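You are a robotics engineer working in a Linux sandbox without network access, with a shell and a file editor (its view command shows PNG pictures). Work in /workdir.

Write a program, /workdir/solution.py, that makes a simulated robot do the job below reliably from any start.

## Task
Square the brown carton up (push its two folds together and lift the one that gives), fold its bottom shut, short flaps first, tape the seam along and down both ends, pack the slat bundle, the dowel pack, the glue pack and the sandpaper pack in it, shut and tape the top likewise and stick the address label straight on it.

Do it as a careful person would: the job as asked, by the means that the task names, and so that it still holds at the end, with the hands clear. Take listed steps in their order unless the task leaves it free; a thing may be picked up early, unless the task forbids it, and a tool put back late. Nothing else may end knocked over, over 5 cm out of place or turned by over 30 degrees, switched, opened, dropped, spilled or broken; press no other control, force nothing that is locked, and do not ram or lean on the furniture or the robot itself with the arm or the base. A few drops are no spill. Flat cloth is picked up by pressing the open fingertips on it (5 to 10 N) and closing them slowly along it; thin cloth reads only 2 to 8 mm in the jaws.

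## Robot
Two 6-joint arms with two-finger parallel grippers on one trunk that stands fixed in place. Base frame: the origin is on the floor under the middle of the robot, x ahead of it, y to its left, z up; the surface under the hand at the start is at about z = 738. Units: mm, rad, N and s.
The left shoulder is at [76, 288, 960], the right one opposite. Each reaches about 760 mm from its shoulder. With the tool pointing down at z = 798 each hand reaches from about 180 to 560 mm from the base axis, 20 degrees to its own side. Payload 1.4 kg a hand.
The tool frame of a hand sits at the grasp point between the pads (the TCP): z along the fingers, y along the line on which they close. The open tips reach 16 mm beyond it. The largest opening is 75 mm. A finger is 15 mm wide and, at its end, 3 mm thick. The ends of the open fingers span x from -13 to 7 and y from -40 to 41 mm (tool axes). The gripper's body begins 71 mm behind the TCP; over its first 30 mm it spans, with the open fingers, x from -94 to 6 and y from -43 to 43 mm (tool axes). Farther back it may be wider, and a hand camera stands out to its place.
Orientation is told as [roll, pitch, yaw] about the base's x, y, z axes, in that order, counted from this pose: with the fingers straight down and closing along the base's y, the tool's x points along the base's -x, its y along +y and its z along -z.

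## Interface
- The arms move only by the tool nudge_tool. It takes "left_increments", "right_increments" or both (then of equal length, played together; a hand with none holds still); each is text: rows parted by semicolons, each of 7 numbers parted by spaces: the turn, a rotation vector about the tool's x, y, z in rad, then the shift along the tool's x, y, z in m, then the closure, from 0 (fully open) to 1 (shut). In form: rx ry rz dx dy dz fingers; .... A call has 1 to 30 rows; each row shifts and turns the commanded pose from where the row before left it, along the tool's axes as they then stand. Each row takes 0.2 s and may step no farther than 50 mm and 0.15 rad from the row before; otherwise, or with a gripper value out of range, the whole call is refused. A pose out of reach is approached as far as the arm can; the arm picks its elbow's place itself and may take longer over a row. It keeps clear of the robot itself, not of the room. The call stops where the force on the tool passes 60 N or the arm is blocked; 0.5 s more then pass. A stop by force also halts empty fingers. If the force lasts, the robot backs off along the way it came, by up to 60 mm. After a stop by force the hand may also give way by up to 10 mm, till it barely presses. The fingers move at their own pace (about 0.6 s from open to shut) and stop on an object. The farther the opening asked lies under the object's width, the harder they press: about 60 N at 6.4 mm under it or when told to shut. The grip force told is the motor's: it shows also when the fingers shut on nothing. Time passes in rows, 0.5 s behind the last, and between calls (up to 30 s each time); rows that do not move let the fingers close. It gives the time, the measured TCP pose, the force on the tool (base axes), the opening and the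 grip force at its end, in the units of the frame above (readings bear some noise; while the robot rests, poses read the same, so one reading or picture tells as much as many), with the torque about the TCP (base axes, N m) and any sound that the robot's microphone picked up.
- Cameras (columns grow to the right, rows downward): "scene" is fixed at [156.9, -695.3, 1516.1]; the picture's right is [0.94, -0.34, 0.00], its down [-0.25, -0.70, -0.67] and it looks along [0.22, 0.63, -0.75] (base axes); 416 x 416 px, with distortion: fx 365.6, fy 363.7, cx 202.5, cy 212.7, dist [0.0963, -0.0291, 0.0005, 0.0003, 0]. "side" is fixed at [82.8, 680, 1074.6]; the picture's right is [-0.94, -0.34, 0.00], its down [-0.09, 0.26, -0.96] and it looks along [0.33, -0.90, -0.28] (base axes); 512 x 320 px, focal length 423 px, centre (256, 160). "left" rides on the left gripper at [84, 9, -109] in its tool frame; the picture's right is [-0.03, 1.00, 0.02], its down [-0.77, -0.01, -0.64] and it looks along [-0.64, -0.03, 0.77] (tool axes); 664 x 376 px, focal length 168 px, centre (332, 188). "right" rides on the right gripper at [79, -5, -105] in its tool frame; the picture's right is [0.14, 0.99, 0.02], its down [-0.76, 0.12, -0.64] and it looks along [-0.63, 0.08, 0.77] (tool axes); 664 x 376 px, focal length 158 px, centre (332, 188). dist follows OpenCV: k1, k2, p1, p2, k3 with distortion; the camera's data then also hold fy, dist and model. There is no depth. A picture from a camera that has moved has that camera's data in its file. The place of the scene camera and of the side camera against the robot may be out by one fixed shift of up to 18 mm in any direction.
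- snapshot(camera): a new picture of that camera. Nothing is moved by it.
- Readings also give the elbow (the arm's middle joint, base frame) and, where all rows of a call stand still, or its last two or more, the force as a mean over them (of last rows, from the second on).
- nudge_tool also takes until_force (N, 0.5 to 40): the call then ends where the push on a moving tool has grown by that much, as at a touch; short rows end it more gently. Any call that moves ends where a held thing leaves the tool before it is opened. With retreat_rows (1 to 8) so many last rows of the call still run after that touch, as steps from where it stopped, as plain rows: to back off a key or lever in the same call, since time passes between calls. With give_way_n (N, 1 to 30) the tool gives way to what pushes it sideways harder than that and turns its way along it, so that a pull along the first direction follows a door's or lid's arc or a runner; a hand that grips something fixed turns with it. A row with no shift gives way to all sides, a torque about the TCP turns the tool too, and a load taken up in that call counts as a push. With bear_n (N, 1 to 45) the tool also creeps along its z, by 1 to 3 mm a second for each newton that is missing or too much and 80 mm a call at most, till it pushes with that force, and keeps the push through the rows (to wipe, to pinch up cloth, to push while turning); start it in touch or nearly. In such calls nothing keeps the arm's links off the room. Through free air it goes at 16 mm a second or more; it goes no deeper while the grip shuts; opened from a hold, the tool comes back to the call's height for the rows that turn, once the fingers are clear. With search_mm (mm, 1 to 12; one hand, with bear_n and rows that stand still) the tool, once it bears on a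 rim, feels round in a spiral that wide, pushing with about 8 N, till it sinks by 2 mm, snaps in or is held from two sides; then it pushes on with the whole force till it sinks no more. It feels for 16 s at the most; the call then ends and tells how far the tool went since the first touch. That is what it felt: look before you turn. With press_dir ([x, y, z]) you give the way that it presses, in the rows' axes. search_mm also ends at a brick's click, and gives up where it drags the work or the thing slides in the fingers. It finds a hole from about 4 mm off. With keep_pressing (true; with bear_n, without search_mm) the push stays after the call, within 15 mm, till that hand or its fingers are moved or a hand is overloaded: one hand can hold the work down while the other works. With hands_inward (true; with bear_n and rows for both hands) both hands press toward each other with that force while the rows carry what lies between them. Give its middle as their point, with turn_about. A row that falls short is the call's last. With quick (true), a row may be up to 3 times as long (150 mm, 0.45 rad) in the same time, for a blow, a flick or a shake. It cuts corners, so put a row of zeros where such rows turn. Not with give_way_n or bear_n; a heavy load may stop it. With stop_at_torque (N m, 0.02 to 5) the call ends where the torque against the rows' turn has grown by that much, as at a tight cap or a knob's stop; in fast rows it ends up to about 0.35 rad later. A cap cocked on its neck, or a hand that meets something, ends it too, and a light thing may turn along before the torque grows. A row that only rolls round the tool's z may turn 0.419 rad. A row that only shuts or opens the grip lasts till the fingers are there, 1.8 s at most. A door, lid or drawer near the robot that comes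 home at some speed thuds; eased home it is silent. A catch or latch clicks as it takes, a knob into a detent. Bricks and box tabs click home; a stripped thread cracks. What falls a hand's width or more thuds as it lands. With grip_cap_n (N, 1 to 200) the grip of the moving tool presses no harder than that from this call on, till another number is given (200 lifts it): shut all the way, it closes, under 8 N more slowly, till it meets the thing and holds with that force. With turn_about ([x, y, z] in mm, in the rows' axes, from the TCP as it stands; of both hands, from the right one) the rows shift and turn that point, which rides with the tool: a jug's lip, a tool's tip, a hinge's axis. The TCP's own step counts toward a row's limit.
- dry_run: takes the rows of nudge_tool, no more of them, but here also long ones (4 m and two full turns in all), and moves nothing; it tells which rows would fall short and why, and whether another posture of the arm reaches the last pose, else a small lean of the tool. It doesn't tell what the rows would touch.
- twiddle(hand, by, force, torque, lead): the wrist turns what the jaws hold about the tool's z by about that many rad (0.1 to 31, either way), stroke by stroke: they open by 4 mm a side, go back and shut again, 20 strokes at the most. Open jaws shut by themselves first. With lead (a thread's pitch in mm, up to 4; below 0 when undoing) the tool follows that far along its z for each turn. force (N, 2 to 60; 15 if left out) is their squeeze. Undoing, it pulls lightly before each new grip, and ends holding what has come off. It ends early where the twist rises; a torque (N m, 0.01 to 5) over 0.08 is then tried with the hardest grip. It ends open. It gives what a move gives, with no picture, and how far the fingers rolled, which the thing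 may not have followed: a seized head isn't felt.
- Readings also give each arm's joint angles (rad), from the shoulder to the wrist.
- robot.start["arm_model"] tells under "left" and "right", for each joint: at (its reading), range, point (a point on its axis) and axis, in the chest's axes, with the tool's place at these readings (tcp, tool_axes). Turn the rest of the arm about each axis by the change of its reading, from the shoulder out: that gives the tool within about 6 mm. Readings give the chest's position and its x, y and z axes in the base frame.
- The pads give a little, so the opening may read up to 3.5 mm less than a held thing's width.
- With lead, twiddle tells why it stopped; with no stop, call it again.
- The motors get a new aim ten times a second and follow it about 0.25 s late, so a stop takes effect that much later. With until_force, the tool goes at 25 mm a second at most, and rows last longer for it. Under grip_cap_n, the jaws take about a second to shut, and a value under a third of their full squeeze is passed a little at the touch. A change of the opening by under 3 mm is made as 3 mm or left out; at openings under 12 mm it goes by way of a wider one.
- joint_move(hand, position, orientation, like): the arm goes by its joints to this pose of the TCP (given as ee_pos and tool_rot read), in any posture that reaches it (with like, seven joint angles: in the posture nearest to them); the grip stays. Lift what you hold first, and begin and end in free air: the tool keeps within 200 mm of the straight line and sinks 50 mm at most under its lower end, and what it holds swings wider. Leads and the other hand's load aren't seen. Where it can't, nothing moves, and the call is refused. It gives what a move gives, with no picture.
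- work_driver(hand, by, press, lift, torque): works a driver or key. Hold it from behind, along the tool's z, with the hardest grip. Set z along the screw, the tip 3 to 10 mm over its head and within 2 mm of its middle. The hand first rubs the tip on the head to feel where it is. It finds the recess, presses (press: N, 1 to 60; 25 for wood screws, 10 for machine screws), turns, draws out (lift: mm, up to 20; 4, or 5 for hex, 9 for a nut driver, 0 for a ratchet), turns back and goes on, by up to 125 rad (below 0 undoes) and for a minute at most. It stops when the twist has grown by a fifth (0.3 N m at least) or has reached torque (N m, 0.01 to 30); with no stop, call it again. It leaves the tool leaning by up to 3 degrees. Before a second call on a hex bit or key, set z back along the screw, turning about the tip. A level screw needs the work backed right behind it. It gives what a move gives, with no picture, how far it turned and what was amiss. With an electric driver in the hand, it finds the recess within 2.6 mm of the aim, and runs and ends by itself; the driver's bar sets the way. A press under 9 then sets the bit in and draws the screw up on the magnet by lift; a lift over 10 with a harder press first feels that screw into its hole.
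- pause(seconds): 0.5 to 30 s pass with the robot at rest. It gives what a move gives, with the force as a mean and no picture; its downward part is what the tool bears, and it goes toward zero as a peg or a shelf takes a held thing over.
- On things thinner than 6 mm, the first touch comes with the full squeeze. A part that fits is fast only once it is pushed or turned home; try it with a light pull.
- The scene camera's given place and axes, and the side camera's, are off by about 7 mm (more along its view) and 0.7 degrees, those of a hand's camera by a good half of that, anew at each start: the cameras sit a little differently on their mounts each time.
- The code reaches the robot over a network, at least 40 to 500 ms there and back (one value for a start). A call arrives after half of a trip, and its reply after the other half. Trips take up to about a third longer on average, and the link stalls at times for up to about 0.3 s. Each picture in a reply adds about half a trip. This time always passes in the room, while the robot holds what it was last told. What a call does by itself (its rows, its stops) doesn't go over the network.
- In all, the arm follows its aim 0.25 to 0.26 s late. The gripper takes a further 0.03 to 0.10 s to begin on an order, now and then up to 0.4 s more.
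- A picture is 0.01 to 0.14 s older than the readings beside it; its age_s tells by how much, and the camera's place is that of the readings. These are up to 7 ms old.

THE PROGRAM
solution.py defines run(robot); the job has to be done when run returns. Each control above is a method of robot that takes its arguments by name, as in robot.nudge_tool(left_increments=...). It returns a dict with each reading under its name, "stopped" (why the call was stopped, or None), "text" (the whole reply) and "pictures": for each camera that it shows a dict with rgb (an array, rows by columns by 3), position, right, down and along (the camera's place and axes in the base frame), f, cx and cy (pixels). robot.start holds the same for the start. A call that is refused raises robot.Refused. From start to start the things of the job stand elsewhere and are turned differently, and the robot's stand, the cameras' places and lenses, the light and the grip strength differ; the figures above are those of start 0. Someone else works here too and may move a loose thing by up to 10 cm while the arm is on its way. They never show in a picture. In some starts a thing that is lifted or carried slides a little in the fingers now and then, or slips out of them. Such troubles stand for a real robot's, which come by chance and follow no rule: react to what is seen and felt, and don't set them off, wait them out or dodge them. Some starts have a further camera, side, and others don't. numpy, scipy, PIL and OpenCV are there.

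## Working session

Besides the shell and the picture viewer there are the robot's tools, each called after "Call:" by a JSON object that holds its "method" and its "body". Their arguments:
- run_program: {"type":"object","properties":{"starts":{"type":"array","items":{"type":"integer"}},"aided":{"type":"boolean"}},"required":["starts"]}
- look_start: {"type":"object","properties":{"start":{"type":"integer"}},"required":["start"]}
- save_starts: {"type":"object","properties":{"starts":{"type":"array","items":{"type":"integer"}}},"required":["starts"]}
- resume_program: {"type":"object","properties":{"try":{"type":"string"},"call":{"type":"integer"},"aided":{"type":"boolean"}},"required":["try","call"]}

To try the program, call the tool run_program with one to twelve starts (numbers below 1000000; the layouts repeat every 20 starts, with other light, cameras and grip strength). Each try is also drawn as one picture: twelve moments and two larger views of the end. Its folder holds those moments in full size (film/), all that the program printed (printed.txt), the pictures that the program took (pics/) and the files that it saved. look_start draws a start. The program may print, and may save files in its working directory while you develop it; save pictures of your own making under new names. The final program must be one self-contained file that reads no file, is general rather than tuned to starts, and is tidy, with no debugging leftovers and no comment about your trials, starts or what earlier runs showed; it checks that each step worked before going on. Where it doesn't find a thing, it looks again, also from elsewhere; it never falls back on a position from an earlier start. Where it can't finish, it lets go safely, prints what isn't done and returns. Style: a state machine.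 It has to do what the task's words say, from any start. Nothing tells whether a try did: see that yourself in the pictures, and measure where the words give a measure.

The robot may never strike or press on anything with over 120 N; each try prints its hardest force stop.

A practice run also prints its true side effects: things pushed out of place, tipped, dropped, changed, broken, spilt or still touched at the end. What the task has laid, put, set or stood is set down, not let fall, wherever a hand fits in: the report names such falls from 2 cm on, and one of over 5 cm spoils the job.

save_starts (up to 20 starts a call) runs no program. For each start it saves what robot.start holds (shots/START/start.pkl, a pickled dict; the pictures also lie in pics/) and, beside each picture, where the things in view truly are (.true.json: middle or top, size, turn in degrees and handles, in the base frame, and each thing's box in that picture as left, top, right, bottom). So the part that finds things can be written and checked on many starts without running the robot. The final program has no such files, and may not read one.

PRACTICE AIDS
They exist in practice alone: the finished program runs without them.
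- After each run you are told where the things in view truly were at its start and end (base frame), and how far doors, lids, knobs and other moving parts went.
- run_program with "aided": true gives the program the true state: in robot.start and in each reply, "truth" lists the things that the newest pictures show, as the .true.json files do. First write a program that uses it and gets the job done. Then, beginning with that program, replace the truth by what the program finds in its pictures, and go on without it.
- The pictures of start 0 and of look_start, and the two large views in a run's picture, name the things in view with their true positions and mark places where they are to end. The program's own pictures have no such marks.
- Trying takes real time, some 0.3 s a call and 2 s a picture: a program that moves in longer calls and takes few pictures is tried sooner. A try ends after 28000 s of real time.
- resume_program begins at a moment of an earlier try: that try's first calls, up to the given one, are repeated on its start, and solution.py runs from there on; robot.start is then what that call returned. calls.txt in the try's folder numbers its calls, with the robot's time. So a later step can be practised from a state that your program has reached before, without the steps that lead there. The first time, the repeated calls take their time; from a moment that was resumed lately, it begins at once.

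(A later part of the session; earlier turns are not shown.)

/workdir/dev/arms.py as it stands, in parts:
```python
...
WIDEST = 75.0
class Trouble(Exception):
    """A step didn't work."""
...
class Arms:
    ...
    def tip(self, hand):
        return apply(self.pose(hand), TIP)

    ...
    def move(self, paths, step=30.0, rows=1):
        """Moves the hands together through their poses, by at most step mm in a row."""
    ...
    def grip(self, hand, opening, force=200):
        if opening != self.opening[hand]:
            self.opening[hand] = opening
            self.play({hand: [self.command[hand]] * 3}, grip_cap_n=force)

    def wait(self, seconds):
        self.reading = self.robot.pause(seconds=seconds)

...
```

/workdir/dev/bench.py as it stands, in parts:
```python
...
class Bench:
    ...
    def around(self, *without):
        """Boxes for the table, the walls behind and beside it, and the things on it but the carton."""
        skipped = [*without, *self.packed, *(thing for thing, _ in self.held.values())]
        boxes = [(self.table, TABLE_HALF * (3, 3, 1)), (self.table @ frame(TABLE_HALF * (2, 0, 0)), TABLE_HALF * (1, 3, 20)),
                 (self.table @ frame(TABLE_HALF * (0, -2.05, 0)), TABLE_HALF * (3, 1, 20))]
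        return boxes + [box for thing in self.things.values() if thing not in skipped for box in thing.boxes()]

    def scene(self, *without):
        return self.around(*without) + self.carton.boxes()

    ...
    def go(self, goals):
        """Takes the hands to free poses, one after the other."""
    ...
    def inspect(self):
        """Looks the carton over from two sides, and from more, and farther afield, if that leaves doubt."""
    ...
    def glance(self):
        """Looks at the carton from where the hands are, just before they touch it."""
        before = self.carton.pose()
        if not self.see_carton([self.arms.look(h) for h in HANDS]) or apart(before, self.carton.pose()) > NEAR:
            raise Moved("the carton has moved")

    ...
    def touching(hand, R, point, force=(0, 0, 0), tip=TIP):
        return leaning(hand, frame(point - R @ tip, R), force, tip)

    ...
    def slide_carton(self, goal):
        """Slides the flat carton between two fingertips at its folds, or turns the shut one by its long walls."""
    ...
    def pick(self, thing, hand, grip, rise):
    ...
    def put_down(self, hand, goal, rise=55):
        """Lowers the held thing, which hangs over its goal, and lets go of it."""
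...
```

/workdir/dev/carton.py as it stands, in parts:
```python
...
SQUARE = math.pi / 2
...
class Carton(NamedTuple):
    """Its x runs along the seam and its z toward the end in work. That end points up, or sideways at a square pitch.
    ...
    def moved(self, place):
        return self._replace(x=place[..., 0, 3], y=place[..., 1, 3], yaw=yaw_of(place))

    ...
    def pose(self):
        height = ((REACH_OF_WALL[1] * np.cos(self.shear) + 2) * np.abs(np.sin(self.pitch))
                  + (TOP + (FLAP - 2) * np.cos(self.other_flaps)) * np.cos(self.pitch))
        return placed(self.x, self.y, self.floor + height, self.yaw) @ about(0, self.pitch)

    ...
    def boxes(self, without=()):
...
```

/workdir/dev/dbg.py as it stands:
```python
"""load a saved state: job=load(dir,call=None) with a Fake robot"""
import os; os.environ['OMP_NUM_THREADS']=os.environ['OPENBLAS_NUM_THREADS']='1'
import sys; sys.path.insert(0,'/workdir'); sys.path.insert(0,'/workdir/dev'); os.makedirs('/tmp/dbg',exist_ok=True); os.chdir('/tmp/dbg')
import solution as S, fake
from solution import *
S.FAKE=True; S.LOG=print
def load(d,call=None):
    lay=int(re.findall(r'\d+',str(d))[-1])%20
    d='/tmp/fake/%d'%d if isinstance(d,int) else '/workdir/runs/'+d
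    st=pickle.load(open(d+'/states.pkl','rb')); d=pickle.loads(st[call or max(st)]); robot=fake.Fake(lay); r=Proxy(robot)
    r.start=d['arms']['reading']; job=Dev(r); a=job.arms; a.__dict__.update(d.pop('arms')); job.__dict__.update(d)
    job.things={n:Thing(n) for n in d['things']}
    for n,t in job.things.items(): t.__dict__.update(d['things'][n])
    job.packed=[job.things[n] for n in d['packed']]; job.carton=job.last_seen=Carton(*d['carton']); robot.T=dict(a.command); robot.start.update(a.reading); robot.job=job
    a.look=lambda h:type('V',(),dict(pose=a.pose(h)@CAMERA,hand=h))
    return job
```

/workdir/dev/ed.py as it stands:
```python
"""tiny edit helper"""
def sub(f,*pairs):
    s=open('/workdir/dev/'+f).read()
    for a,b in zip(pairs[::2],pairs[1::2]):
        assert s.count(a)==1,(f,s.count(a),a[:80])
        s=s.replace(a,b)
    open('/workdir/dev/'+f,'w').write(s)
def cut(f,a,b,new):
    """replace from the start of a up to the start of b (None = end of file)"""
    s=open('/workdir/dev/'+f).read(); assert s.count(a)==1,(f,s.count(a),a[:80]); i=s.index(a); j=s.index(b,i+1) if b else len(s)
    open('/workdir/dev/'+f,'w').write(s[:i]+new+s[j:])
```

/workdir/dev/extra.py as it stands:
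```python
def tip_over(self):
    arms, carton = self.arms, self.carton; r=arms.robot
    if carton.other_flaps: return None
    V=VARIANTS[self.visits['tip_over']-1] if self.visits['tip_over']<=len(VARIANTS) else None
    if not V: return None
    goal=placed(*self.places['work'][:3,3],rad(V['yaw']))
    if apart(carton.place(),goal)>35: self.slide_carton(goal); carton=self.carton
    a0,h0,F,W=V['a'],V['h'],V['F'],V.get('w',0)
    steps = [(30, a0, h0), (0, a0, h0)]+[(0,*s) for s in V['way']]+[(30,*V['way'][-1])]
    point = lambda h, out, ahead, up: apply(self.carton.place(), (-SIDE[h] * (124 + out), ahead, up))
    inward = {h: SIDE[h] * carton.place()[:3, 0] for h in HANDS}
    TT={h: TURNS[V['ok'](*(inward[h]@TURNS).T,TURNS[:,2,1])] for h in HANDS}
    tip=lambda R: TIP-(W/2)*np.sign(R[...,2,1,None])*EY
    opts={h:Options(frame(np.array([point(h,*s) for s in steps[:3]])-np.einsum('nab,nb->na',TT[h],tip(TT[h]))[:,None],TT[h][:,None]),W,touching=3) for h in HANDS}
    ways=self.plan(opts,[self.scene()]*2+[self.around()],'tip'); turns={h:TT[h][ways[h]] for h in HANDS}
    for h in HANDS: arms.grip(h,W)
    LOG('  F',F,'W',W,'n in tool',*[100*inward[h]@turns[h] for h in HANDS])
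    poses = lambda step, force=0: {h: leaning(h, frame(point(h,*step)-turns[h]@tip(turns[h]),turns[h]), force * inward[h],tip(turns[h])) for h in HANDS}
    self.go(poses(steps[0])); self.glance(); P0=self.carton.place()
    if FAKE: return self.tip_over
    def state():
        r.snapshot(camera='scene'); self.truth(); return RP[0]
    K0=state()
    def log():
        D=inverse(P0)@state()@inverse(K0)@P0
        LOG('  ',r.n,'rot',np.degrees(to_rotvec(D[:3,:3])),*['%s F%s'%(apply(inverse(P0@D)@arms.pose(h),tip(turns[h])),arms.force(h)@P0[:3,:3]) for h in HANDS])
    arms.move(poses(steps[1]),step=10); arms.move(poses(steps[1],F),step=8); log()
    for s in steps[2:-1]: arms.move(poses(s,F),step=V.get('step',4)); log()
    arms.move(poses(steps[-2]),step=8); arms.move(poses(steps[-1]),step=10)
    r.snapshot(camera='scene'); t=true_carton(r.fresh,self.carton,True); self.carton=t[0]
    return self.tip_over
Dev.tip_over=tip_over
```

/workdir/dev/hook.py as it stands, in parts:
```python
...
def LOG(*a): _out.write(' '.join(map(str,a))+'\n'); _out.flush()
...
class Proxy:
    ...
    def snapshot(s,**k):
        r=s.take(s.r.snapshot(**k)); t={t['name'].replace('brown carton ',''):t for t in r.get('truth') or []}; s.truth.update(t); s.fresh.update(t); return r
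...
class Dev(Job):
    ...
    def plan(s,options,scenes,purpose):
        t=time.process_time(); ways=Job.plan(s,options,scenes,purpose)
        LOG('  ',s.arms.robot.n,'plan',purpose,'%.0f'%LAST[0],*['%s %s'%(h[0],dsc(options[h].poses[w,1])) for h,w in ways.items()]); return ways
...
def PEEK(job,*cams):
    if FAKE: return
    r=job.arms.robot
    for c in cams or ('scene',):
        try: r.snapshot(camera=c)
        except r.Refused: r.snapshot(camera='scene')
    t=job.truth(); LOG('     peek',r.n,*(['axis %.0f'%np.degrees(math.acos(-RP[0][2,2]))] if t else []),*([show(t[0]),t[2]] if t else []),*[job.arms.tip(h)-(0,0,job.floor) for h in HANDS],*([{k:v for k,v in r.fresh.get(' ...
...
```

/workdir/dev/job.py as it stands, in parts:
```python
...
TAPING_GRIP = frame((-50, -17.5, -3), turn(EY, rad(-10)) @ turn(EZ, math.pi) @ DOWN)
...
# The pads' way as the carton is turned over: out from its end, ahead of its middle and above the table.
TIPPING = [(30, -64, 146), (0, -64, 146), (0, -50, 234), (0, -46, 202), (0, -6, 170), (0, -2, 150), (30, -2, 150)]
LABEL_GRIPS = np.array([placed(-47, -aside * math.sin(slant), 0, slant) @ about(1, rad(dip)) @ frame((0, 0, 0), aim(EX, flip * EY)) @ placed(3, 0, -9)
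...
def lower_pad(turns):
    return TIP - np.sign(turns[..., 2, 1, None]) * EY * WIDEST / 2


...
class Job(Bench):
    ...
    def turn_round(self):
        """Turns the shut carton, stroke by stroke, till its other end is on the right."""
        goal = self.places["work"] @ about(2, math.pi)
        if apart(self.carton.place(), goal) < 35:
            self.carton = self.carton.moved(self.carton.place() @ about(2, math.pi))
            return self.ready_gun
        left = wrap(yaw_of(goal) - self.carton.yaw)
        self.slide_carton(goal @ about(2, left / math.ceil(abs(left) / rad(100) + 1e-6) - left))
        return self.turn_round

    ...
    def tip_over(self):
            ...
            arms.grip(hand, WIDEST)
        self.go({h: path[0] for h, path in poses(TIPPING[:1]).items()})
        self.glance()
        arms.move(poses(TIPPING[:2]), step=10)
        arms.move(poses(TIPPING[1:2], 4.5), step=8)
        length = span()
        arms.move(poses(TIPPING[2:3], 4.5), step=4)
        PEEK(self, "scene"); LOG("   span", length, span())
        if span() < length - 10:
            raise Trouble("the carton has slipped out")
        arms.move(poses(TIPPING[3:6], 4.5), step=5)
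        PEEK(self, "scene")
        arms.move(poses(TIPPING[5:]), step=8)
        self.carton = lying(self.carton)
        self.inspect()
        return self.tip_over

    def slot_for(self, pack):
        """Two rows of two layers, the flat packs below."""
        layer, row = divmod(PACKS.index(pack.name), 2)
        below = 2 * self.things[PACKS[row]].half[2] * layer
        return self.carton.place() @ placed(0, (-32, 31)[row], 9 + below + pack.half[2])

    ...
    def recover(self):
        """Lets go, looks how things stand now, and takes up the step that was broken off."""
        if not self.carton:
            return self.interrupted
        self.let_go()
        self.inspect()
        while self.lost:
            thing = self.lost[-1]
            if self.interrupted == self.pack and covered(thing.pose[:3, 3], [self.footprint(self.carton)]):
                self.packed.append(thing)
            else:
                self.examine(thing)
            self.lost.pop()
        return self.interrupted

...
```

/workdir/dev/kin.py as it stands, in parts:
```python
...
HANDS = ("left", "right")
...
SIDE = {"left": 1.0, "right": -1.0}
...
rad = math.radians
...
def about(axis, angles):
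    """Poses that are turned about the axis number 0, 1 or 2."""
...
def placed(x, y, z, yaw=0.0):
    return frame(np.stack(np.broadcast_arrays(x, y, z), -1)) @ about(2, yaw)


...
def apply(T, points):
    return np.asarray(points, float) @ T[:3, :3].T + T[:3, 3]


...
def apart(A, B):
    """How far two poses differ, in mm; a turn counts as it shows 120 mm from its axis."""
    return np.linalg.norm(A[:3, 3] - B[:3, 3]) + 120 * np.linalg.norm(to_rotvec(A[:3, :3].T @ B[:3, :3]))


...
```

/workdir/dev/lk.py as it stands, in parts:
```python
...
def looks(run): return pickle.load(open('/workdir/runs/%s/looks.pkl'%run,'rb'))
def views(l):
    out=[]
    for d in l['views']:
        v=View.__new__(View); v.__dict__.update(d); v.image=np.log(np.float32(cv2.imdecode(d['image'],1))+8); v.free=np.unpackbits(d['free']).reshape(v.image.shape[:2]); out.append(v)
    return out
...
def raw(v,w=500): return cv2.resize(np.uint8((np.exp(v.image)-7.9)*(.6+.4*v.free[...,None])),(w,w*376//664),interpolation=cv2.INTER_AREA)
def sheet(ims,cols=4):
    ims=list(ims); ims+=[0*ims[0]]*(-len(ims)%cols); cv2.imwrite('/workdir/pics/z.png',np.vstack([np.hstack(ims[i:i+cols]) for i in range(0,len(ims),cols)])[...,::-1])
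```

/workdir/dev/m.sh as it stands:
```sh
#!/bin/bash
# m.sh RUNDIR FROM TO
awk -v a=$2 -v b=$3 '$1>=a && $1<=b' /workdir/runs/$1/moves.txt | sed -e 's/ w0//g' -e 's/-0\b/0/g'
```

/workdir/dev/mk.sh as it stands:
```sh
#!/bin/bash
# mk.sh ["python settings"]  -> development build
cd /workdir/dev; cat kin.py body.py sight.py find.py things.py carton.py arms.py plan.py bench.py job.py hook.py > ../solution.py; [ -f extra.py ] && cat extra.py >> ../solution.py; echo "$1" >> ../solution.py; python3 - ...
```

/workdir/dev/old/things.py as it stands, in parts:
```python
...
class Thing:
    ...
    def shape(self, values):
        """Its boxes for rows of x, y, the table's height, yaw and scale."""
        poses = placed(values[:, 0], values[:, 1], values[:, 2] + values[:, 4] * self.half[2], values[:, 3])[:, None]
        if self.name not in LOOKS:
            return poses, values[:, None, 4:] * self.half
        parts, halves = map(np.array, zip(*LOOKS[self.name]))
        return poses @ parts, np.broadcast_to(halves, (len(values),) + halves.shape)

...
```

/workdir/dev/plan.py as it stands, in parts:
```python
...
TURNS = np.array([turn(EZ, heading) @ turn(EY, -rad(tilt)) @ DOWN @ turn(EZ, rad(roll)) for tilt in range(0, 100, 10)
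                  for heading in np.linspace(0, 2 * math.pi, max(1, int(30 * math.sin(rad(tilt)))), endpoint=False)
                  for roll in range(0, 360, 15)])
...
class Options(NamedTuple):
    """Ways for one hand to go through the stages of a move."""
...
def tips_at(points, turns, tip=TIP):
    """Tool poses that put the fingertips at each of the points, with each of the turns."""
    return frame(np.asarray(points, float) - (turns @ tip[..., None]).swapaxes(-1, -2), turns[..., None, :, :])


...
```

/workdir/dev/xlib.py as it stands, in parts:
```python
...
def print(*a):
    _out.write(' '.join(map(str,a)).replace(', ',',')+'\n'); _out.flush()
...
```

```bash
cd /workdir/dev; grep -e ' rot ' -e ' F ' -e TROUB ../runs/065_start56/out.txt | sed 's/^ *//' | cut -c1-130
```

```text
F 4.5 W 75 n in tool [-23 -54 81] [55 54 64]
636 rot [0 -0 -0] [-123 -65 145] F[-5 1 -1] [129 -64 144] F[4 -1 0]
638 rot [-7 -0 -1] [-124 -66 146] F[-4 -0 -0] [129 -64 146] F[4 0 -1]
640 rot [-17 -0 -1] [-124 -65 146] F[-5 0 -0] [128 -65 147] F[4 -1 -0]
642 rot [-1 0 -0] [-124 -65 144] F[-5 0 -0] [129 -64 145] F[5 0 1]
F 8 W 75 n in tool [-24 -54 80] [55 53 64]
653 rot [-0 0 -0] [-124 -66 145] F[-8 -0 0] [128 -66 144] F[8 -0 -0]
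655 rot [-8 -0 -1] [-124 -66 144] F[-8 0 0] [128 -65 146] F[8 -0 -0]
657 rot [-18 0 -2] [-124 -65 143] F[-8 0 -1] [128 -65 147] F[8 -1 -0]
659 rot [-0 -0 -1] [-124 -66 145] F[-8 -0 0] [128 -64 144] F[9 -0 0]
F 4.5 W 75 n in tool [-13 -50 86] [10 53 84]
685 rot [-0 0 0] [-123 -63 146] F[-4 -0 1] [125 -62 147] F[4 -0 -1]
687 rot [-5 0 -1] [-122 -66 154] F[-4 0 -1] [126 -62 155] F[3 -0 -2]
689 rot [-13 0 -2] [-123 -68 159] F[-3 -0 -0] [125 -62 159] F[2 -1 -0]
691 rot [0 0 -1] [-123 -46 149] F[-2 1 1] [125 -39 150] F[2 1 2]
F 8 W 75 n in tool [-11 -51 85] [-16 47 87]
702 rot [-0 -0 1] [-124 -63 145] F[-6 -0 0] [124 -62 147] F[6 0 -0]
704 rot [-7 -1 -0] [-124 -65 150] F[-6 0 0] [125 -61 147] F[7 -1 -1]
706 rot [-16 -2 -0] [-124 -66 153] F[-7 -0 0] [124 -60 147] F[5 -1 -1]
708 rot [-3 -0 1] [-124 -53 141] F[-6 -1 -0] [124 -53 141] F[6 -0 0]
F 8 W 75 n in tool [-7 -64 76] [-15 64 75]
734 rot [-0 -0 0] [-124 -63 146] F[-6 0 -1] [124 -63 148] F[6 -0 -1]
736 rot [-8 0 0] [-123 -63 145] F[-7 -1 -0] [125 -62 147] F[8 -0 -1]
738 rot [-20 -0 0] [-124 -62 145] F[-7 -0 0] [125 -61 147] F[7 -0 -1]
740 rot [-1 -1 0] [-123 -60 143] F[-6 0 1] [125 -59 143] F[7 0 -1]
F 7 W 75 n in tool [-15 -49 86] [13 53 84]
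766 rot [-0 -0 0] [-123 -62 144] F[-5 0 -1] [125 -61 148] F[6 -1 -1]
768 rot [-13 0 -3] [-123 -70 149] F[-5 -0 1] [125 -62 150] F[5 0 -1]
770 rot [-28 1 -4] [-123 -74 148] F[-5 -0 -1] [125 -63 151] F[7 -2 -1]
772 rot [-89 14 -14] [-120 -149 24] F[-0 0 -0] [94 -151 93] F[0 0 -1]
774 rot [-89 14 -14] [-120 -126 28] F[1 -1 -1] [89 -129 96] F[0 0 -0]
776 rot [-89 14 -14] [-127 -91 63] F[-1 -2 -1] [77 -94 129] F[-1 -0 0]
778 rot [-89 14 -14] [-129 -74 70] F[-0 1 1] [71 -93 131] F[2 -2 5]
```

```bash
cd /workdir/dev; ./mk.sh "RESUME=('/workdir/runs/064_start56',627,None)
OK=lambda lo,hi,side=1:(lambda x,across,along,up:(along>.5)&(abs(up)>.68)&(np.sign(up)*across>lo)&(abs(across)<hi)&(abs(x)<side))
VARIANTS=[dict(a=-67,h=150,w=75,yaw=-65,F=6.5,ok=OK(.62,.72),way=[(-60,190),(-56,215),(-52,238),(-48,205),(-4,173),(0,153)])]"; python3 fake.py 16; grep -e plan -e ' F ' -e TROUB /tmp/fake/16/out.txt | cut -c1-150
```

```text
16 == tip_over call 630 t 1265 cpu 0 lim 0 DONE
   627 plan tip 27 l az-82 tilt50 cam[-9 -3 2] r az82 tilt50 cam[-10 -0 -2]
  F 6.5 W 75 n in tool [-12 -67 73] [39 66 64]
```

Call:
{"method": "resume_program", "body": {"try": "064_start56", "call": 627, "aided": true}}

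```text
start 56: the program ran to its end; ended at 1298 s after 24 calls; force stops 0; side effects: none; picture: runs/066_start56/film.png
truly, at the start (base frame, mm): brown carton middle [458.0, 64.0, 751.0], turned -84.0 degrees; slat bundle middle [666.0, 217.0, 761.0], turned 110.0 degrees; brown carton inside top [413.0, 60.0, 838.0], turned -84.0 degrees; dowel pack middle [344.0, 250.0, 764.0], turned -29.0 degrees; glue pack middle [313.0, 464.0, 765.0], turned 139.0 degrees; sandpaper pack middle [551.0, 298.0, 761.0], turned 119.0 degrees; address label middle [631.0, -311.0, 824.0], turned -101.0 degrees; brown carton back bottom flap middle [381.0, -114.0, 761.0], turned to 0.0 degrees (shut 90.0, open 0.0); brown carton front bottom flap middle [364.0, 55.0, 751.0], turned to 0.0 degrees (shut 90.0, open 0.0); brown carton left bottom flap middle [365.0, 90.0, 758.0], turned to 0.0 degrees (shut 90.0, open 0.0); brown carton left wall middle [454.0, 99.0, 758.0], turned to 2.0 degrees (shut 90.0, open 0.0); brown carton back wall middle [474.0, -105.0, 761.0], turned to 178.0 degrees (shut 90.0, open 0.0); brown carton left top flap middle [544.0, 108.0, 758.0], turned to 0.0 degrees (shut 90.0, open 0.0); brown carton front top flap middle [551.0, 73.0, 751.0], turned to 0.0 degrees (shut 90.0, open 0.0); brown carton back top flap middle [568.0, -96.0, 761.0], turned to 0.0 degrees (shut 90.0, open 0.0); red tape gun middle [417.0, -335.0, 778.0], turned -16.0 degrees
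truly, at the end (base frame, mm): brown carton middle [366.0, -15.0, 751.0], turned 112.0 degrees; slat bundle middle [500.0, 475.0, 761.0], turned -90.0 degrees; dowel pack middle [402.0, 496.0, 764.0], turned -30.0 degrees; glue pack middle [313.0, 464.0, 765.0], turned 139.0 degrees; sandpaper pack middle [551.0, 298.0, 761.0], turned 119.0 degrees; address label middle [631.0, -311.0, 824.0], turned -101.0 degrees; brown carton right wall middle [320.0, 97.0, 838.0], turned to 90.5 degrees (shut 90.0, open 0.0); brown carton left wall middle [412.0, -129.0, 838.0], turned to 90.5 degrees (shut 90.0, open 0.0); brown carton right bottom flap middle [379.0, 74.0, 837.0], turned to 90.0 degrees (shut 90.0, open 0.0); brown carton back wall middle [366.0, -17.0, 925.0], turned to 89.5 degrees (shut 90.0, open 0.0); brown carton right top flap middle [237.0, 62.0, 838.0], turned to 1.0 degrees (shut 90.0, open 0.0); brown carton left top flap middle [329.0, -163.0, 838.0], turned to -0.5 degrees (shut 90.0, open 0.0); brown carton back bottom flap middle [413.0, 2.0, 881.0], turned to 90.2 degrees (shut 90.0, open 0.0); brown carton back top flap middle [280.0, -53.0, 925.0], turned to -0.8 degrees (shut 90.0, open 0.0); brown carton front bottom flap middle [412.0, 4.0, 794.0], turned to 90.2 degrees (shut 90.0, open 0.0); brown carton front top flap middle [279.0, -51.0, 752.0], turned to 1.3 degrees (shut 90.0, open 0.0)
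truly, parts that move: brown carton back bottom flap turns from 90 (shut) to 0 (open) degrees: 0 at the start, 0 to 90.3 on the way, 90.2 at the end; brown carton front bottom flap turns from 90 (shut) to 0 (open) degrees: 0 at the start, 0 to 90.3 on the way, 90.2 at the end; brown carton left bottom flap turns from 90 (shut) to 0 (open) degrees: 0 at the start, 0 to 90.1 on the way, 90 at the end; brown carton left wall turns from 90 (shut) to 0 (open) degrees: 2 at the start, 2 to 90.5 on the way, 90.5 at the end; brown carton back wall turns from 90 (shut) to 0 (open) degrees: 178 at the start, 89.5 to 178 on the way, 89.5 at the end; brown carton left top flap turns from 90 (shut) to 0 (open) degrees: 0 at the start, -0.5 to 0 on the way, -0.5 at the end; brown carton front top flap turns from 90 (shut) to 0 (open) degrees: 0 at the start, 0 to 1.3 on the way, 1.3 at the end; brown carton back top flap turns from 90 (shut) to 0 (open) degrees: 0 at the start, -0.9 to 0 on the way, -0.8 at the end
```

```bash
cd /workdir/dev; grep -e ' rot ' -e ' F ' -e TROUB ../runs/066_start56/out.txt | sed 's/^ *//' | cut -c1-130; for s in 43 48 59; do echo "# $s"; grep -B5 'TROUBLE.*held thing' ../runs/064_start$s/out.txt | grep -v -e '>>' -e '==' | sed 's/^ *//' | cut -c1-110; done
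```

```text
F 6.5 W 75 n in tool [-12 -67 73] [39 66 64]
636 rot [0 -0 -0] [-123 -68 148] F[-6 -1 0] [127 -69 148] F[6 0 1]
638 rot [-15 0 -1] [-124 -68 147] F[-5 -1 -1] [127 -69 151] F[5 -1 -0]
640 rot [-30 1 -1] [-123 -67 146] F[-6 -0 -2] [127 -70 153] F[5 -1 -0]
642 rot [-68 4 -2] [-124 -67 144] F[-6 -0 -1] [127 -76 157] F[6 -1 -3]
644 rot [-69 4 -2] [-124 -66 143] F[-6 1 -0] [127 -76 157] F[7 -0 1]
646 rot [-83 3 -2] [-124 -65 143] F[-6 -1 -2] [126 -78 157] F[6 -1 -1]
648 rot [-90 3 -3] [-123 -65 143] F[-7 0 2] [126 -76 158] F[5 -0 2]
# 43
495 see tape  2 True (383 -360 y-71) d5 err [2 -5 -1] fit 0.83/0.85
495 plan tape the seam 18 l az-73 tilt36 cam[-2 8 -6] r az17 tilt80 cam[-2 -0 -10]
499 see tape  1 True (383 -357 y-70) d5 err [2 -2 0] fit 0.85/0.85
TROUBLE 504 tape the move ended early: stopped in row 7 (right hand): the held thing left the tool; the comman
# 48
817 see tape  2 True (401 -607 y15) d16 err [-1 -3 0] fit 0.76/0.76
817 plan tape the seam 19 l az-58 tilt36 cam[-4 7 -6] r az32 tilt80 cam[-1 -1 -10]
821 see tape  1 True (401 -607 y15) d0 err [-1 -3 0] fit 0.82/0.76
TROUBLE 826 tape the move ended early: stopped in row 4 (right hand): the held thing left the tool; the comman
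--
837 see tape  2 True (462 -667 y2) d141 err [-2 -4 1] fit 0.68/0.76
837 plan tape the seam 19 l az-57 tilt36 cam[-4 7 -6] r az33 tilt80 cam[-1 -1 -10]
841 see tape  1 True (462 -666 y2) d1 err [-2 -3 1] fit 0.65/0.76
TROUBLE 844 tape the move ended early: stopped in row 9 (right hand): the held thing left the tool; the comman
# 59
772 see tape  2 True (552 -337 y53) d4 err [-0 -1 0] fit 0.79/0.74
772 plan tape the seam 17 l az-72 tilt36 cam[-3 8 -6] r az18 tilt80 cam[-2 -1 -10]
776 see tape  1 True (552 -338 y53) d3 err [0 -2 -0] fit 0.85/0.74
TROUBLE 779 tape the move ended early: stopped in row 12 (right hand): the held thing left the tool; the comma
```

```bash
cd /workdir/dev; rm -f extra.py; python3 - <<'EOF'
from ed import *
sub('job.py','TIPPING = [(30, -64, 146), (0, -64, 146), (0, -50, 234), (0, -46, 202), (0, -6, 170), (0, -2, 150), (30, -2, 150)]',
 'TIPPING = [(30, -66, 149), (0, -66, 149), (0, -52, 237), (0, -48, 205), (0, -4, 173), (0, 0, 153), (30, 0, 153)]')
cut('job.py','    def tip_over(self):','    def slot_for','''    def tip_over(self):
        """Lifts the carton by its ends, off its middle, between the pads of the lower fingers, so that it swings onto its side."""
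        arms, place, facing = self.arms, self.carton.place(), placed(*self.places["work"][:3, 3], rad(-86))
        if self.carton.other_flaps:
            return self.stand_up
        if apart(place, facing) > 35:
            self.slide_carton(facing)
            return self.tip_over
        point = lambda h, out, ahead, up: apply(place, (-SIDE[h] * (124 + out), ahead, up))
        lying = lambda: Carton(0, 0, self.floor, 0, SQUARE, other_flaps=SQUARE).moved(place @ placed(0, -12, 0))
        inward, options = {h: SIDE[h] * place[:3, 0] for h in HANDS}, {}
        for h in HANDS:
            (askew, across, _), upright = (inward[h] @ TURNS).T, TURNS[:, 2, 1]
            fitting = (np.abs(askew) < 0.4) & (np.abs(upright) > 0.68) & (np.sign(upright) * across > 0.62) & (TURNS[:, 2, 2] < 0)
            turns = TURNS[fitting]
            options[h] = Options(tips_at([point(h, *step) for step in TIPPING], turns, lower_pad(turns)), WIDEST, touching=3,
                                 liking=-30 * np.abs(np.abs(askew[fitting]) - 0.12))
        scenes = [self.scene()] * 2 + [self.around()] * 3 + [self.around() + lying().boxes()] * 2
        turns = {h: options[h].poses[way, 0, :3, :3] for h, way in self.plan(options, scenes, "turn the carton over").items()}
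        LOG("   pads", *[100 * inward[h] @ turns[h] for h in HANDS])
        poses = lambda steps, force=0.0: {h: [self.touching(h, turns[h], point(h, *step), force * inward[h], lower_pad(turns[h])) for step in steps]
                                          for h in HANDS}
        span = lambda: -sum(apply(arms.pose(h), lower_pad(turns[h])) @ inward[h] for h in HANDS)
        for hand in HANDS:
            arms.grip(hand, WIDEST)
        self.go({h: path[0] for h, path in poses(TIPPING[:1]).items()})
        self.glance()
        place = self.carton.place()
        arms.move(poses(TIPPING[:2]), step=10)
        arms.move(poses(TIPPING[1:2], 7.5), step=8)
        length, self.carton = span(), lying()
        arms.move(poses(TIPPING[2:3], 7.5), step=4)
        PEEK(self, "scene"); LOG("   span", length, span(), "!! SLIPPED" * int(span() < length - 10))
        if span() > length - 10:
            arms.move(poses(TIPPING[3:6], 7.5), step=5)
            arms.move(poses(TIPPING[5:]), step=8)
        else:
            raise Trouble("the carton has slipped out")
        self.inspect()
        return self.tip_over

''')
sub('job.py','''        if span() > length - 10:
            arms.move(poses(TIPPING[3:6], 7.5), step=5)
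            arms.move(poses(TIPPING[5:]), step=8)
        else:
            raise Trouble("the carton has slipped out")
''','''        if span() < length - 10:
            raise Trouble("the carton has slipped out")
        arms.move(poses(TIPPING[3:6], 7.5), step=5)
        arms.move(poses(TIPPING[5:]), step=8)
''',', "!! SLIPPED" * int(span() < length - 10))',')')
EOF
./m.sh 064_start43 500 506; echo; ./m.sh 064_start48 822 827;./m.sh 064_start48 842 845; echo; ./m.sh 064_start59 777 780; ./m.sh 064_start59 791 793; grep -A14 'TROUBLE 504' ../runs/064_start43/out.txt | cut -c1-130 | tail -13;  grep -A9 'TROUBLE 779' ../runs/064_start59/out.txt | cut -c1-130 | tail -8; grep -h '>>' ../runs/064_start{43,48,59}/out.txt | cut -c1-220 | grep -v -e rip -e snap | head
```

```text
500 r [349 -316 12] e[0 0 2] F[0 0 1] w48
501 r [349 -316 11] e[-1 0 1] F[-1 -1 -1] w22
502 r [347 -315 117] e[-2 1 -3] F[0 -1 -4] w22
503 l [470 99 222] e[-2 0 -2] F[1 0 1] w75 | r [347 -315 117] e[-2 1 -3] F[0 -1 -4] w22
504 r [414 -295 178] e[0 0 0] F[0 0 -1]
506 l [471 148 256] e[-3 0 -1] F[-2 -1 -1] w75

822 r [363 -643 13] e[5 -6 4] F[1 -1 -1] w48
823 r [363 -643 13] e[5 -6 3] F[1 0 2] w22
824 r [365 -648 117] e[5 -8 -4] F[1 -1 -5] w22
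825 l [327 60 273] e[5 -1 0] F[1 -1 0] w75
826 r [409 -626 157] e[0 0 0] F[-1 1 -1]
842 r [413 -680 15] e[0 5 5] F[-1 0 0] w48
843 r [413 -681 14] e[0 4 4] F[0 -1 2] w22
844 r [423 -685 99] e[0 0 0] F[2 -2 0]

777 r [536 -385 14] e[0 4 4] F[-1 0 0] w48
778 r [536 -386 12] e[0 3 3] F[1 0 1] w22
779 r [544 -378 138] e[0 0 0] F[-1 0 -1]
791 r [519 -425 90] e[0 1 -2] F[1 -1 -1] w48
792 r [553 -434 53] e[-11 19 -8] F[-1 3 2] w48
== recover call 505 t 1082 cpu 176
   511 inspect C(381 -12 y107 p0 s2|82 91 91 90) q0.59
   515 see tape  2 True (404 -377 y-82) d56 err [-1 -4 -0] fit 0.86/0.85
== tape call 515 t 1099 cpu 178
TROUBLE 515 tape there is no room to tape the seam -470 plan>plan
     peek 516 axis 0 C(383 -13 y107 p0 s2|95 90 91 90)  [531 129 231] [518 -355 96]
== recover call 516 t 1099 cpu 178
   522 inspect C(383 -12 y106 p0 s2|58 91 91 91) q0.57
== tape call 522 t 1108 cpu 180
TROUBLE 522 tape there is no room to tape the seam -474 plan>plan
     peek 523 axis 0 C(383 -13 y107 p0 s2|95 90 92 90)  [531 130 226] [459 -161 346]
== recover call 523 t 1108 cpu 180
STOP recover
== recover call 780 t 1621 cpu 152
   786 inspect C(364 -10 y-71 p0 s0|68 56 95 91) q0.55 !! true C(364 -10 y-71 p0 s-0|90 90 90 90) 
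   790 see tape  2 True (583 -408 y70) d117 err [-2 -1 -0] fit 0.82/0.74
== tape call 790 t 1639 cpu 154
   790 plan tape the seam 18 l az-71 tilt36 cam[-3 8 -6] r az19 tilt80 cam[-2 -1 -10]
TROUBLE 792 tape the right arm met something on its way 18 pick>go>travel
     peek 793 axis 180 C(364 -10 y-71 p0 s-0|68 90 90 90)  [246 171 204] [553 -434 53]
== recover call 793 t 1648 cpu 154
   >> 504 stopped in row 7 (right hand): the held thing left the tool; the commanded pose is now the measured one
   >> 826 heard: thud stopped in row 4 (right hand): the held thing left the tool; the commanded pose is now the measured one
   >> 844 stopped in row 9 (right hand): the held thing left the tool; the commanded pose is now the measured one
   >> 779 stopped in row 12 (right hand): the held thing left the tool; the commanded pose is now the measured one
```

```bash
cd /workdir/dev; cat > /tmp/g.py <<'EOF'
import sys; sys.path.insert(0,'/workdir/dev')
from lk import *
ims=[]
for r in ('064_start48','064_start59','064_start43','064_start45'):
    L=[l for l in looks(r) if l['who']=='glance' and l['state']=='tape'][::2][-(4 if r[-2:]=='48' else 2):]
    for l in L: im=raw(views(l)[1],300); cv2.putText(im,r[-2:]+' %d'%l['call'],(3,14),0,.45,(255,255,0),1); ims.append(im)
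ims=ims[:8]
import glob
for f in sorted(glob.glob('/workdir/runs/064_start59/pics/*scene.png'))[-3:-1]+sorted(glob.glob('/workdir/runs/064_start59/film/*'))[-2:]:
    print(f); im=cv2.imread(f)[...,::-1]; h,w=im.shape[:2]; ims.append(cv2.resize(im[int(h*.3):int(h*.3+w*.34),int(w*.35):int(w*.95)],ims[0].shape[1::-1],interpolation=cv2.INTER_AREA))
sheet(ims,4)
EOF
python3 /tmp/g.py
```

```text
/workdir/runs/064_start59/pics/838_scene.png
/workdir/runs/064_start59/pics/851_scene.png
/workdir/runs/064_start59/film/10_1568s.png
/workdir/runs/064_start59/film/11_1663s.png
```

View /workdir/pics/z.png

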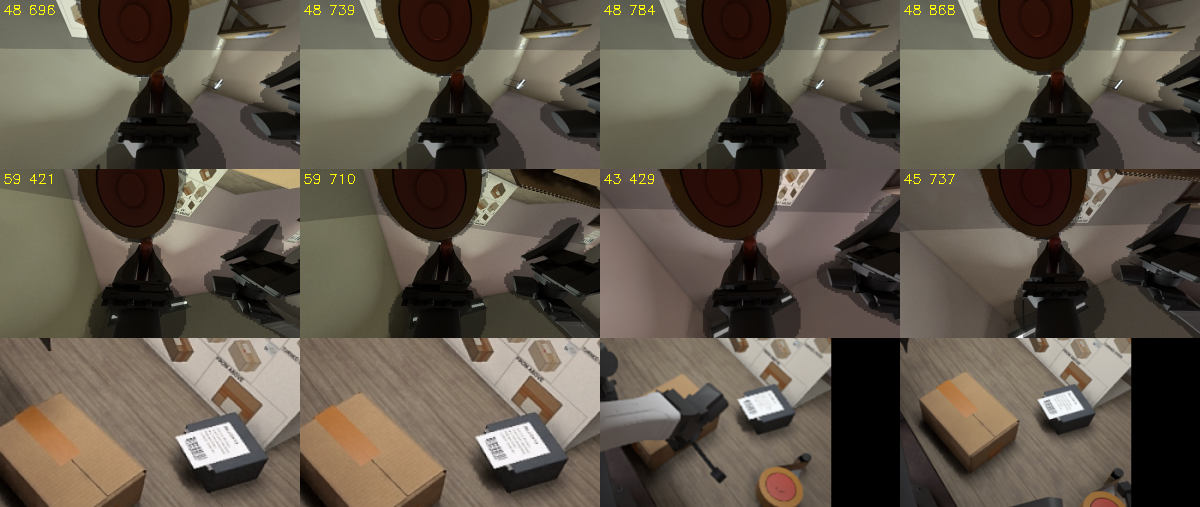

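```bash
cd /workdir/dev; python3 - <<'EOF'
from ed import *
sub('job.py','''            self.carton = self.carton.moved(self.carton.place() @ about(2, math.pi))''','''            self.carton = self.last_seen = self.carton.moved(self.carton.place() @ about(2, math.pi))''',
'''            self.lost.pop()
        return self.interrupted''','''            self.lost.pop()
        return self.ready_gun if self.interrupted == self.tape else self.interrupted''')
EOF
cat > extra.py <<'EOF'
def clear_space(self):
    self.places['work']=self.carton.place(); self.work_zones=lambda:[]; return self.ready_gun
def tape(self):
    arms,gun=self.arms,self.things['tape gun']; r=arms.robot; grip0=arms.grip
    for F in (200,40,28,18):
        arms.grip=lambda h,o,f=200:grip0(h,o,F if o==0 else f)
        try:
            self.pick(gun,'right',TAPING_GRIP,40); LOG('  F',F,arms.reading['right_grip_force'])
            for _ in range(2):
                r.snapshot(camera='right'); t=r.fresh.get('red tape gun'); LOG('    gun',t and (t['centre'][2]-self.floor,t['tilt']),arms.tip('right')[2]-self.floor); arms.wait(8)
            self.put_down('right',gun.pose,40)
        except Trouble as e: LOG('  F',F,e); return None
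Dev.clear_space=clear_space; Dev.tape=tape
EOF
./mk.sh "SAVE=False"
```

```text
(no output)
```

Call:
{"method": "run_program", "body": {"starts": [48,59], "aided": true}}

```text
start 48: the program ran to its end; ended at 55 s after 32 calls; force stops 0; side effects: none; picture: runs/067_start48/film.png
truly, at the start (base frame, mm): brown carton middle [393.0, -45.0, 750.0], turned -98.0 degrees; slat bundle middle [360.0, 284.0, 760.0], turned -147.0 degrees; brown carton inside top [349.0, -39.0, 836.0], turned -98.0 degrees; dowel pack middle [520.0, 319.0, 764.0], turned -152.0 degrees; glue pack middle [586.0, 112.0, 765.0], turned -1.0 degrees; sandpaper pack middle [647.0, -147.0, 760.0], turned 96.0 degrees; address label middle [556.0, -415.0, 823.0], turned -98.0 degrees; red tape gun middle [358.0, -492.0, 777.0], turned -2.0 degrees; brown carton right bottom flap middle [277.0, -236.0, 753.0], turned to -0.0 degrees (shut 90.0, open 0.0); brown carton right wall middle [366.0, -248.0, 753.0], turned to 2.0 degrees (shut 90.0, open 0.0); brown carton back bottom flap middle [278.0, -201.0, 760.0], turned to 0.0 degrees (shut 90.0, open 0.0); brown carton back wall middle [371.0, -213.0, 760.0], turned to 178.0 degrees (shut 90.0, open 0.0); label feeder middle [582.0, -418.0, 785.0], turned -98.0 degrees; brown carton back top flap middle [464.0, -226.0, 760.0], turned to 0.0 degrees (shut 90.0, open 0.0)
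truly, at the end (base frame, mm): brown carton middle [393.0, -45.0, 750.0], turned -98.0 degrees; slat bundle middle [360.0, 284.0, 760.0], turned -147.0 degrees; brown carton inside top [349.0, -39.0, 836.0], turned -98.0 degrees; dowel pack middle [520.0, 319.0, 764.0], turned -152.0 degrees; glue pack middle [586.0, 112.0, 765.0], turned -1.0 degrees; sandpaper pack middle [647.0, -147.0, 760.0], turned 96.0 degrees; address label middle [556.0, -415.0, 823.0], turned -98.0 degrees; brown carton back bottom flap middle [278.0, -201.0, 760.0], turned to 0.0 degrees (shut 90.0, open 0.0); brown carton back wall middle [371.0, -213.0, 760.0], turned to 178.0 degrees (shut 90.0, open 0.0); brown carton front bottom flap middle [300.0, -33.0, 750.0], turned to 0.0 degrees (shut 90.0, open 0.0); brown carton left bottom flap middle [309.0, 2.0, 757.0], turned to 0.0 degrees (shut 90.0, open 0.0); brown carton back top flap middle [464.0, -226.0, 760.0], turned to 0.0 degrees (shut 90.0, open 0.0); brown carton left wall middle [398.0, -10.0, 757.0], turned to 2.0 degrees (shut 90.0, open 0.0); red tape gun middle [358.0, -492.0, 777.0], turned -2.0 degrees; brown carton front top flap middle [486.0, -57.0, 750.0], turned to 0.0 degrees (shut 90.0, open 0.0); brown carton left top flap middle [487.0, -22.0, 757.0], turned to 0.0 degrees (shut 90.0, open 0.0)
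truly, parts that move: brown carton right bottom flap turns from 90 (shut) to 0 (open) degrees: -0 at the start, -0 to -0 on the way, -0 at the end; brown carton right wall turns from 90 (shut) to 0 (open) degrees: 2 at the start, 2 to 2 on the way, 2 at the end; brown carton back bottom flap turns from 90 (shut) to 0 (open) degrees: 0 at the start, 0 to 0 on the way, 0 at the end; brown carton back wall turns from 90 (shut) to 0 (open) degrees: 178 at the start, 178 to 178 on the way, 178 at the end; brown carton back top flap turns from 90 (shut) to 0 (open) degrees: 0 at the start, 0 to 0 on the way, 0 at the end; brown carton front bottom flap turns from 90 (shut) to 0 (open) degrees: 0 at the start, 0 to 0 on the way, 0 at the end; brown carton left bottom flap turns from 90 (shut) to 0 (open) degrees: 0 at the start, 0 to 0 on the way, 0 at the end; brown carton left wall turns from 90 (shut) to 0 (open) degrees: 2 at the start, 2 to 2 on the way, 2 at the end

start 59: the program ran to its end; ended at 47 s after 32 calls; force stops 0; side effects: none; picture: runs/067_start59/film.png
truly, at the start (base frame, mm): brown carton middle [434.0, 152.0, 744.0], turned -98.0 degrees; slat bundle middle [285.0, 339.0, 754.0], turned -148.0 degrees; brown carton inside top [390.0, 158.0, 830.0], turned -98.0 degrees; dowel pack middle [636.0, 142.0, 757.0], turned 73.0 degrees; glue pack middle [547.0, 465.0, 758.0], turned -42.0 degrees; sandpaper pack middle [363.0, 555.0, 754.0], turned 48.0 degrees; address label middle [639.0, -67.0, 817.0], turned -91.0 degrees; brown carton left bottom flap middle [350.0, 199.0, 751.0], turned to 0.0 degrees (shut 90.0, open 0.0); brown carton front bottom flap middle [341.0, 165.0, 744.0], turned to 0.0 degrees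 (shut 90.0, open 0.0); brown carton left wall middle [439.0, 187.0, 751.0], turned to 2.0 degrees (shut 90.0, open 0.0); red tape gun middle [572.0, -297.0, 771.0], turned 37.0 degrees; brown carton right bottom flap middle [317.0, -39.0, 747.0], turned to -0.0 degrees (shut 90.0, open 0.0); brown carton right wall middle [406.0, -51.0, 747.0], turned to 2.0 degrees (shut 90.0, open 0.0); brown carton left top flap middle [528.0, 174.0, 751.0], turned to 0.0 degrees (shut 90.0, open 0.0); brown carton back bottom flap middle [318.0, -3.0, 754.0], turned to 0.0 degrees (shut 90.0, open 0.0); brown carton back wall middle [411.0, -16.0, 754.0], turned to 178.0 degrees (shut 90.0, open 0.0)
truly, at the end (base frame, mm): brown carton middle [434.0, 152.0, 744.0], turned -98.0 degrees; slat bundle middle [285.0, 339.0, 754.0], turned -148.0 degrees; brown carton inside top [390.0, 158.0, 830.0], turned -98.0 degrees; dowel pack middle [636.0, 142.0, 757.0], turned 73.0 degrees; glue pack middle [547.0, 465.0, 758.0], turned -42.0 degrees; sandpaper pack middle [363.0, 555.0, 754.0], turned 48.0 degrees; address label middle [639.0, -67.0, 817.0], turned -91.0 degrees; brown carton left bottom flap middle [350.0, 199.0, 751.0], turned to 0.0 degrees (shut 90.0, open 0.0); brown carton front bottom flap middle [341.0, 165.0, 744.0], turned to 0.0 degrees (shut 90.0, open 0.0); brown carton right bottom flap middle [317.0, -39.0, 747.0], turned to -0.0 degrees (shut 90.0, open 0.0); brown carton left wall middle [439.0, 187.0, 751.0], turned to 2.0 degrees (shut 90.0, open 0.0); brown carton back bottom flap middle [318.0, -3.0, 754.0], turned to 0.0 degrees (shut 90.0, open 0.0); brown carton right wall middle [406.0, -51.0, 747.0], turned to 2.0 degrees (shut 90.0, open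 0.0); brown carton back wall middle [411.0, -16.0, 754.0], turned to 178.0 degrees (shut 90.0, open 0.0); brown carton right top flap middle [495.0, -63.0, 747.0], turned to -0.0 degrees (shut 90.0, open 0.0); brown carton left top flap middle [528.0, 174.0, 751.0], turned to 0.0 degrees (shut 90.0, open 0.0)
truly, parts that move: brown carton left bottom flap turns from 90 (shut) to 0 (open) degrees: 0 at the start, 0 to 0 on the way, 0 at the end; brown carton front bottom flap turns from 90 (shut) to 0 (open) degrees: 0 at the start, 0 to 0 on the way, 0 at the end; brown carton left wall turns from 90 (shut) to 0 (open) degrees: 2 at the start, 2 to 2 on the way, 2 at the end; brown carton right bottom flap turns from 90 (shut) to 0 (open) degrees: -0 at the start, -0 to -0 on the way, -0 at the end; brown carton right wall turns from 90 (shut) to 0 (open) degrees: 2 at the start, 2 to 2 on the way, 2 at the end; brown carton left top flap turns from 90 (shut) to 0 (open) degrees: 0 at the start, 0 to 0 on the way, 0 at the end; brown carton back bottom flap turns from 90 (shut) to 0 (open) degrees: 0 at the start, 0 to 0 on the way, 0 at the end; brown carton back wall turns from 90 (shut) to 0 (open) degrees: 178 at the start, 178 to 178 on the way, 178 at the end
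```

```bash
cd /workdir/dev; grep -h -e ' F ' -e ' gun (' -e TROUB -e found -e CRASH ../runs/067*/out.txt | cut -c1-150
```

```text
   found tape 2/0.76 labe 4/1.12 dowe 2/0.95 glue 2/0.79 sand 1/0.69 slat 2/0.66 floor err -0.1
CRASH Traceback (most recent call last):
   found tape 1/0.73 labe 1/1.05 sand 2/0.86 dowe 1/0.82 slat 2/0.66 glue 2/0.55 floor err 0.0
CRASH Traceback (most recent call last):
```

```bash
cd /workdir/dev; tail -7 ../runs/067_start48/out.txt | cut -c1-170
```

```text
    if n!='recover': states.setdefault(r.n,dump(job))
                                           ~~~~^^^^^
  File "solution.py", line 2311, in dump
    return pickle.dumps(d)
           ~~~~~~~~~~~~^^^
AttributeError: Can't get local object 'clear_space.<locals>.<lambda>'
```

```bash
cd /workdir/dev; sed -i 's/self.work_zones=lambda:\[\]; //' extra.py; echo "Dev.work_zones=lambda s:[]" >> extra.py; ./mk.sh "SAVE=False"; python3 fake.py 8 19; tail -n3 /tmp/fake/8/out.txt | cut -c1-150
```

```text
8 == tape call 28 t 0 cpu 1 lim 0 ['File "/workdir/solution.py", line 2216, in snapshot', "].replace('brown carton ',''):t for t in r.get('truth') or []}; s.truth.update(t); s.fresh.update(t); return r", "AttributeError: 'Fake' object has no attribute 'snapshot'"]
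19 == tape call 29 t 0 cpu 1 lim 0 ['File "/workdir/solution.py", line 2216, in snapshot', "].replace('brown carton ',''):t for t in r.get('truth') or []}; s.truth.update(t); s.fresh.update(t); return r", "AttributeError: 'Fake' object has no attribute 'snapshot'"]
             ^^^^^^^^^^^^
AttributeError: 'Fake' object has no attribute 'snapshot'
```

```bash
cd /workdir/dev; ./mk.sh "SAVE=False; RESUME=('/workdir/runs/067_start48',32,None)"
```

```text
(no output)
```

Call:
{"method": "resume_program", "body": {"try": "067_start48", "call": 32, "aided": true}}

```text
start 48: the program ran to its end; ended at 246 s after 76 calls; force stops 0; side effects: none; picture: runs/068_start48/film.png
truly, at the start (base frame, mm): brown carton middle [393.0, -45.0, 750.0], turned -98.0 degrees; slat bundle middle [360.0, 284.0, 760.0], turned -147.0 degrees; brown carton inside top [349.0, -39.0, 836.0], turned -98.0 degrees; dowel pack middle [520.0, 319.0, 764.0], turned -152.0 degrees; glue pack middle [586.0, 112.0, 765.0], turned -1.0 degrees; sandpaper pack middle [647.0, -147.0, 760.0], turned 96.0 degrees; address label middle [556.0, -415.0, 823.0], turned -98.0 degrees; red tape gun middle [358.0, -492.0, 777.0], turned -2.0 degrees; brown carton right bottom flap middle [277.0, -236.0, 753.0], turned to -0.0 degrees (shut 90.0, open 0.0); brown carton right wall middle [366.0, -248.0, 753.0], turned to 2.0 degrees (shut 90.0, open 0.0); brown carton back bottom flap middle [278.0, -201.0, 760.0], turned to 0.0 degrees (shut 90.0, open 0.0); brown carton back wall middle [371.0, -213.0, 760.0], turned to 178.0 degrees (shut 90.0, open 0.0); label feeder middle [582.0, -418.0, 785.0], turned -98.0 degrees; brown carton back top flap middle [464.0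, -226.0, 760.0], turned to 0.0 degrees (shut 90.0, open 0.0)
truly, at the end (base frame, mm): brown carton middle [393.0, -45.0, 750.0], turned -98.0 degrees; slat bundle middle [360.0, 284.0, 760.0], turned -147.0 degrees; brown carton inside top [349.0, -39.0, 836.0], turned -98.0 degrees; dowel pack middle [520.0, 319.0, 764.0], turned -152.0 degrees; glue pack middle [586.0, 112.0, 765.0], turned -1.0 degrees; sandpaper pack middle [647.0, -147.0, 760.0], turned 96.0 degrees; address label middle [556.0, -415.0, 823.0], turned -98.0 degrees; red tape gun middle [381.0, -543.0, 777.0], turned 18.0 degrees; brown carton left bottom flap middle [309.0, 2.0, 757.0], turned to 0.0 degrees (shut 90.0, open 0.0); label feeder middle [582.0, -418.0, 785.0], turned -98.0 degrees; brown carton front bottom flap middle [300.0, -33.0, 750.0], turned to 0.0 degrees (shut 90.0, open 0.0); brown carton right wall middle [366.0, -248.0, 753.0], turned to 2.0 degrees (shut 90.0, open 0.0); brown carton left wall middle [398.0, -10.0, 757.0], turned to 2.0 degrees (shut 90.0, open 0.0); brown carton right bottom flap middle [277.0, -236.0, 753.0], turned to -0.0 degrees (shut 90.0, open 0.0); brown carton back wall middle [371.0, -213.0, 760.0], turned to 178.0 degrees (shut 90.0, open 0.0); brown carton back top flap middle [464.0, -226.0, 760.0], turned to 0.0 degrees (shut 90.0, open 0.0)
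truly, parts that move: brown carton right bottom flap turns from 90 (shut) to 0 (open) degrees: -0 at the start, -0 to -0 on the way, -0 at the end; brown carton right wall turns from 90 (shut) to 0 (open) degrees: 2 at the start, 2 to 2 on the way, 2 at the end; brown carton back bottom flap turns from 90 (shut) to 0 (open) degrees: 0 at the start, 0 to 0 on the way, 0 at the end; brown carton back wall turns from 90 (shut) to 0 (open) degrees: 178 at the start, 178 to 178 on the way, 178 at the end; brown carton back top flap turns from 90 (shut) to 0 (open) degrees: 0 at the start, 0 to 0 on the way, 0 at the end; brown carton front bottom flap turns from 90 (shut) to 0 (open) degrees: 0 at the start, 0 to 0 on the way, 0 at the end; brown carton left bottom flap turns from 90 (shut) to 0 (open) degrees: 0 at the start, 0 to 0 on the way, 0 at the end; brown carton left wall turns from 90 (shut) to 0 (open) degrees: 2 at the start, 2 to 2 on the way, 2 at the end
```

```bash
cd /workdir/dev; grep -h -e ' F ' -e ' gun ' -e TROUB -e found -e CRASH ../runs/068*/out.txt | cut -c1-150
```

```text
   36 plan move the tape gun 69 r az-1 tilt30 cam[-9 0 -5]
  F 200 59.1
    gun (np.float64(68.59719314360177), 0) 49.69361598317812
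    gun (np.float64(68.59719314360177), 0) 50.33737088905127
  F 40 36.2
    gun (np.float64(66.59719314360177), 0) 48.4645601531181
    gun (np.float64(66.59719314360177), 0) 48.4645601531181
  F 28 29.4
    gun (np.float64(63.59719314360177), 2) 47.01661626294174
    gun (np.float64(54.59719314360177), 11) 47.01578947553742
  F 18 17.4
    gun (np.float64(56.59719314360177), 11) 50.82655091920026
    gun (np.float64(56.59719314360177), 11) 50.82655091920026
```

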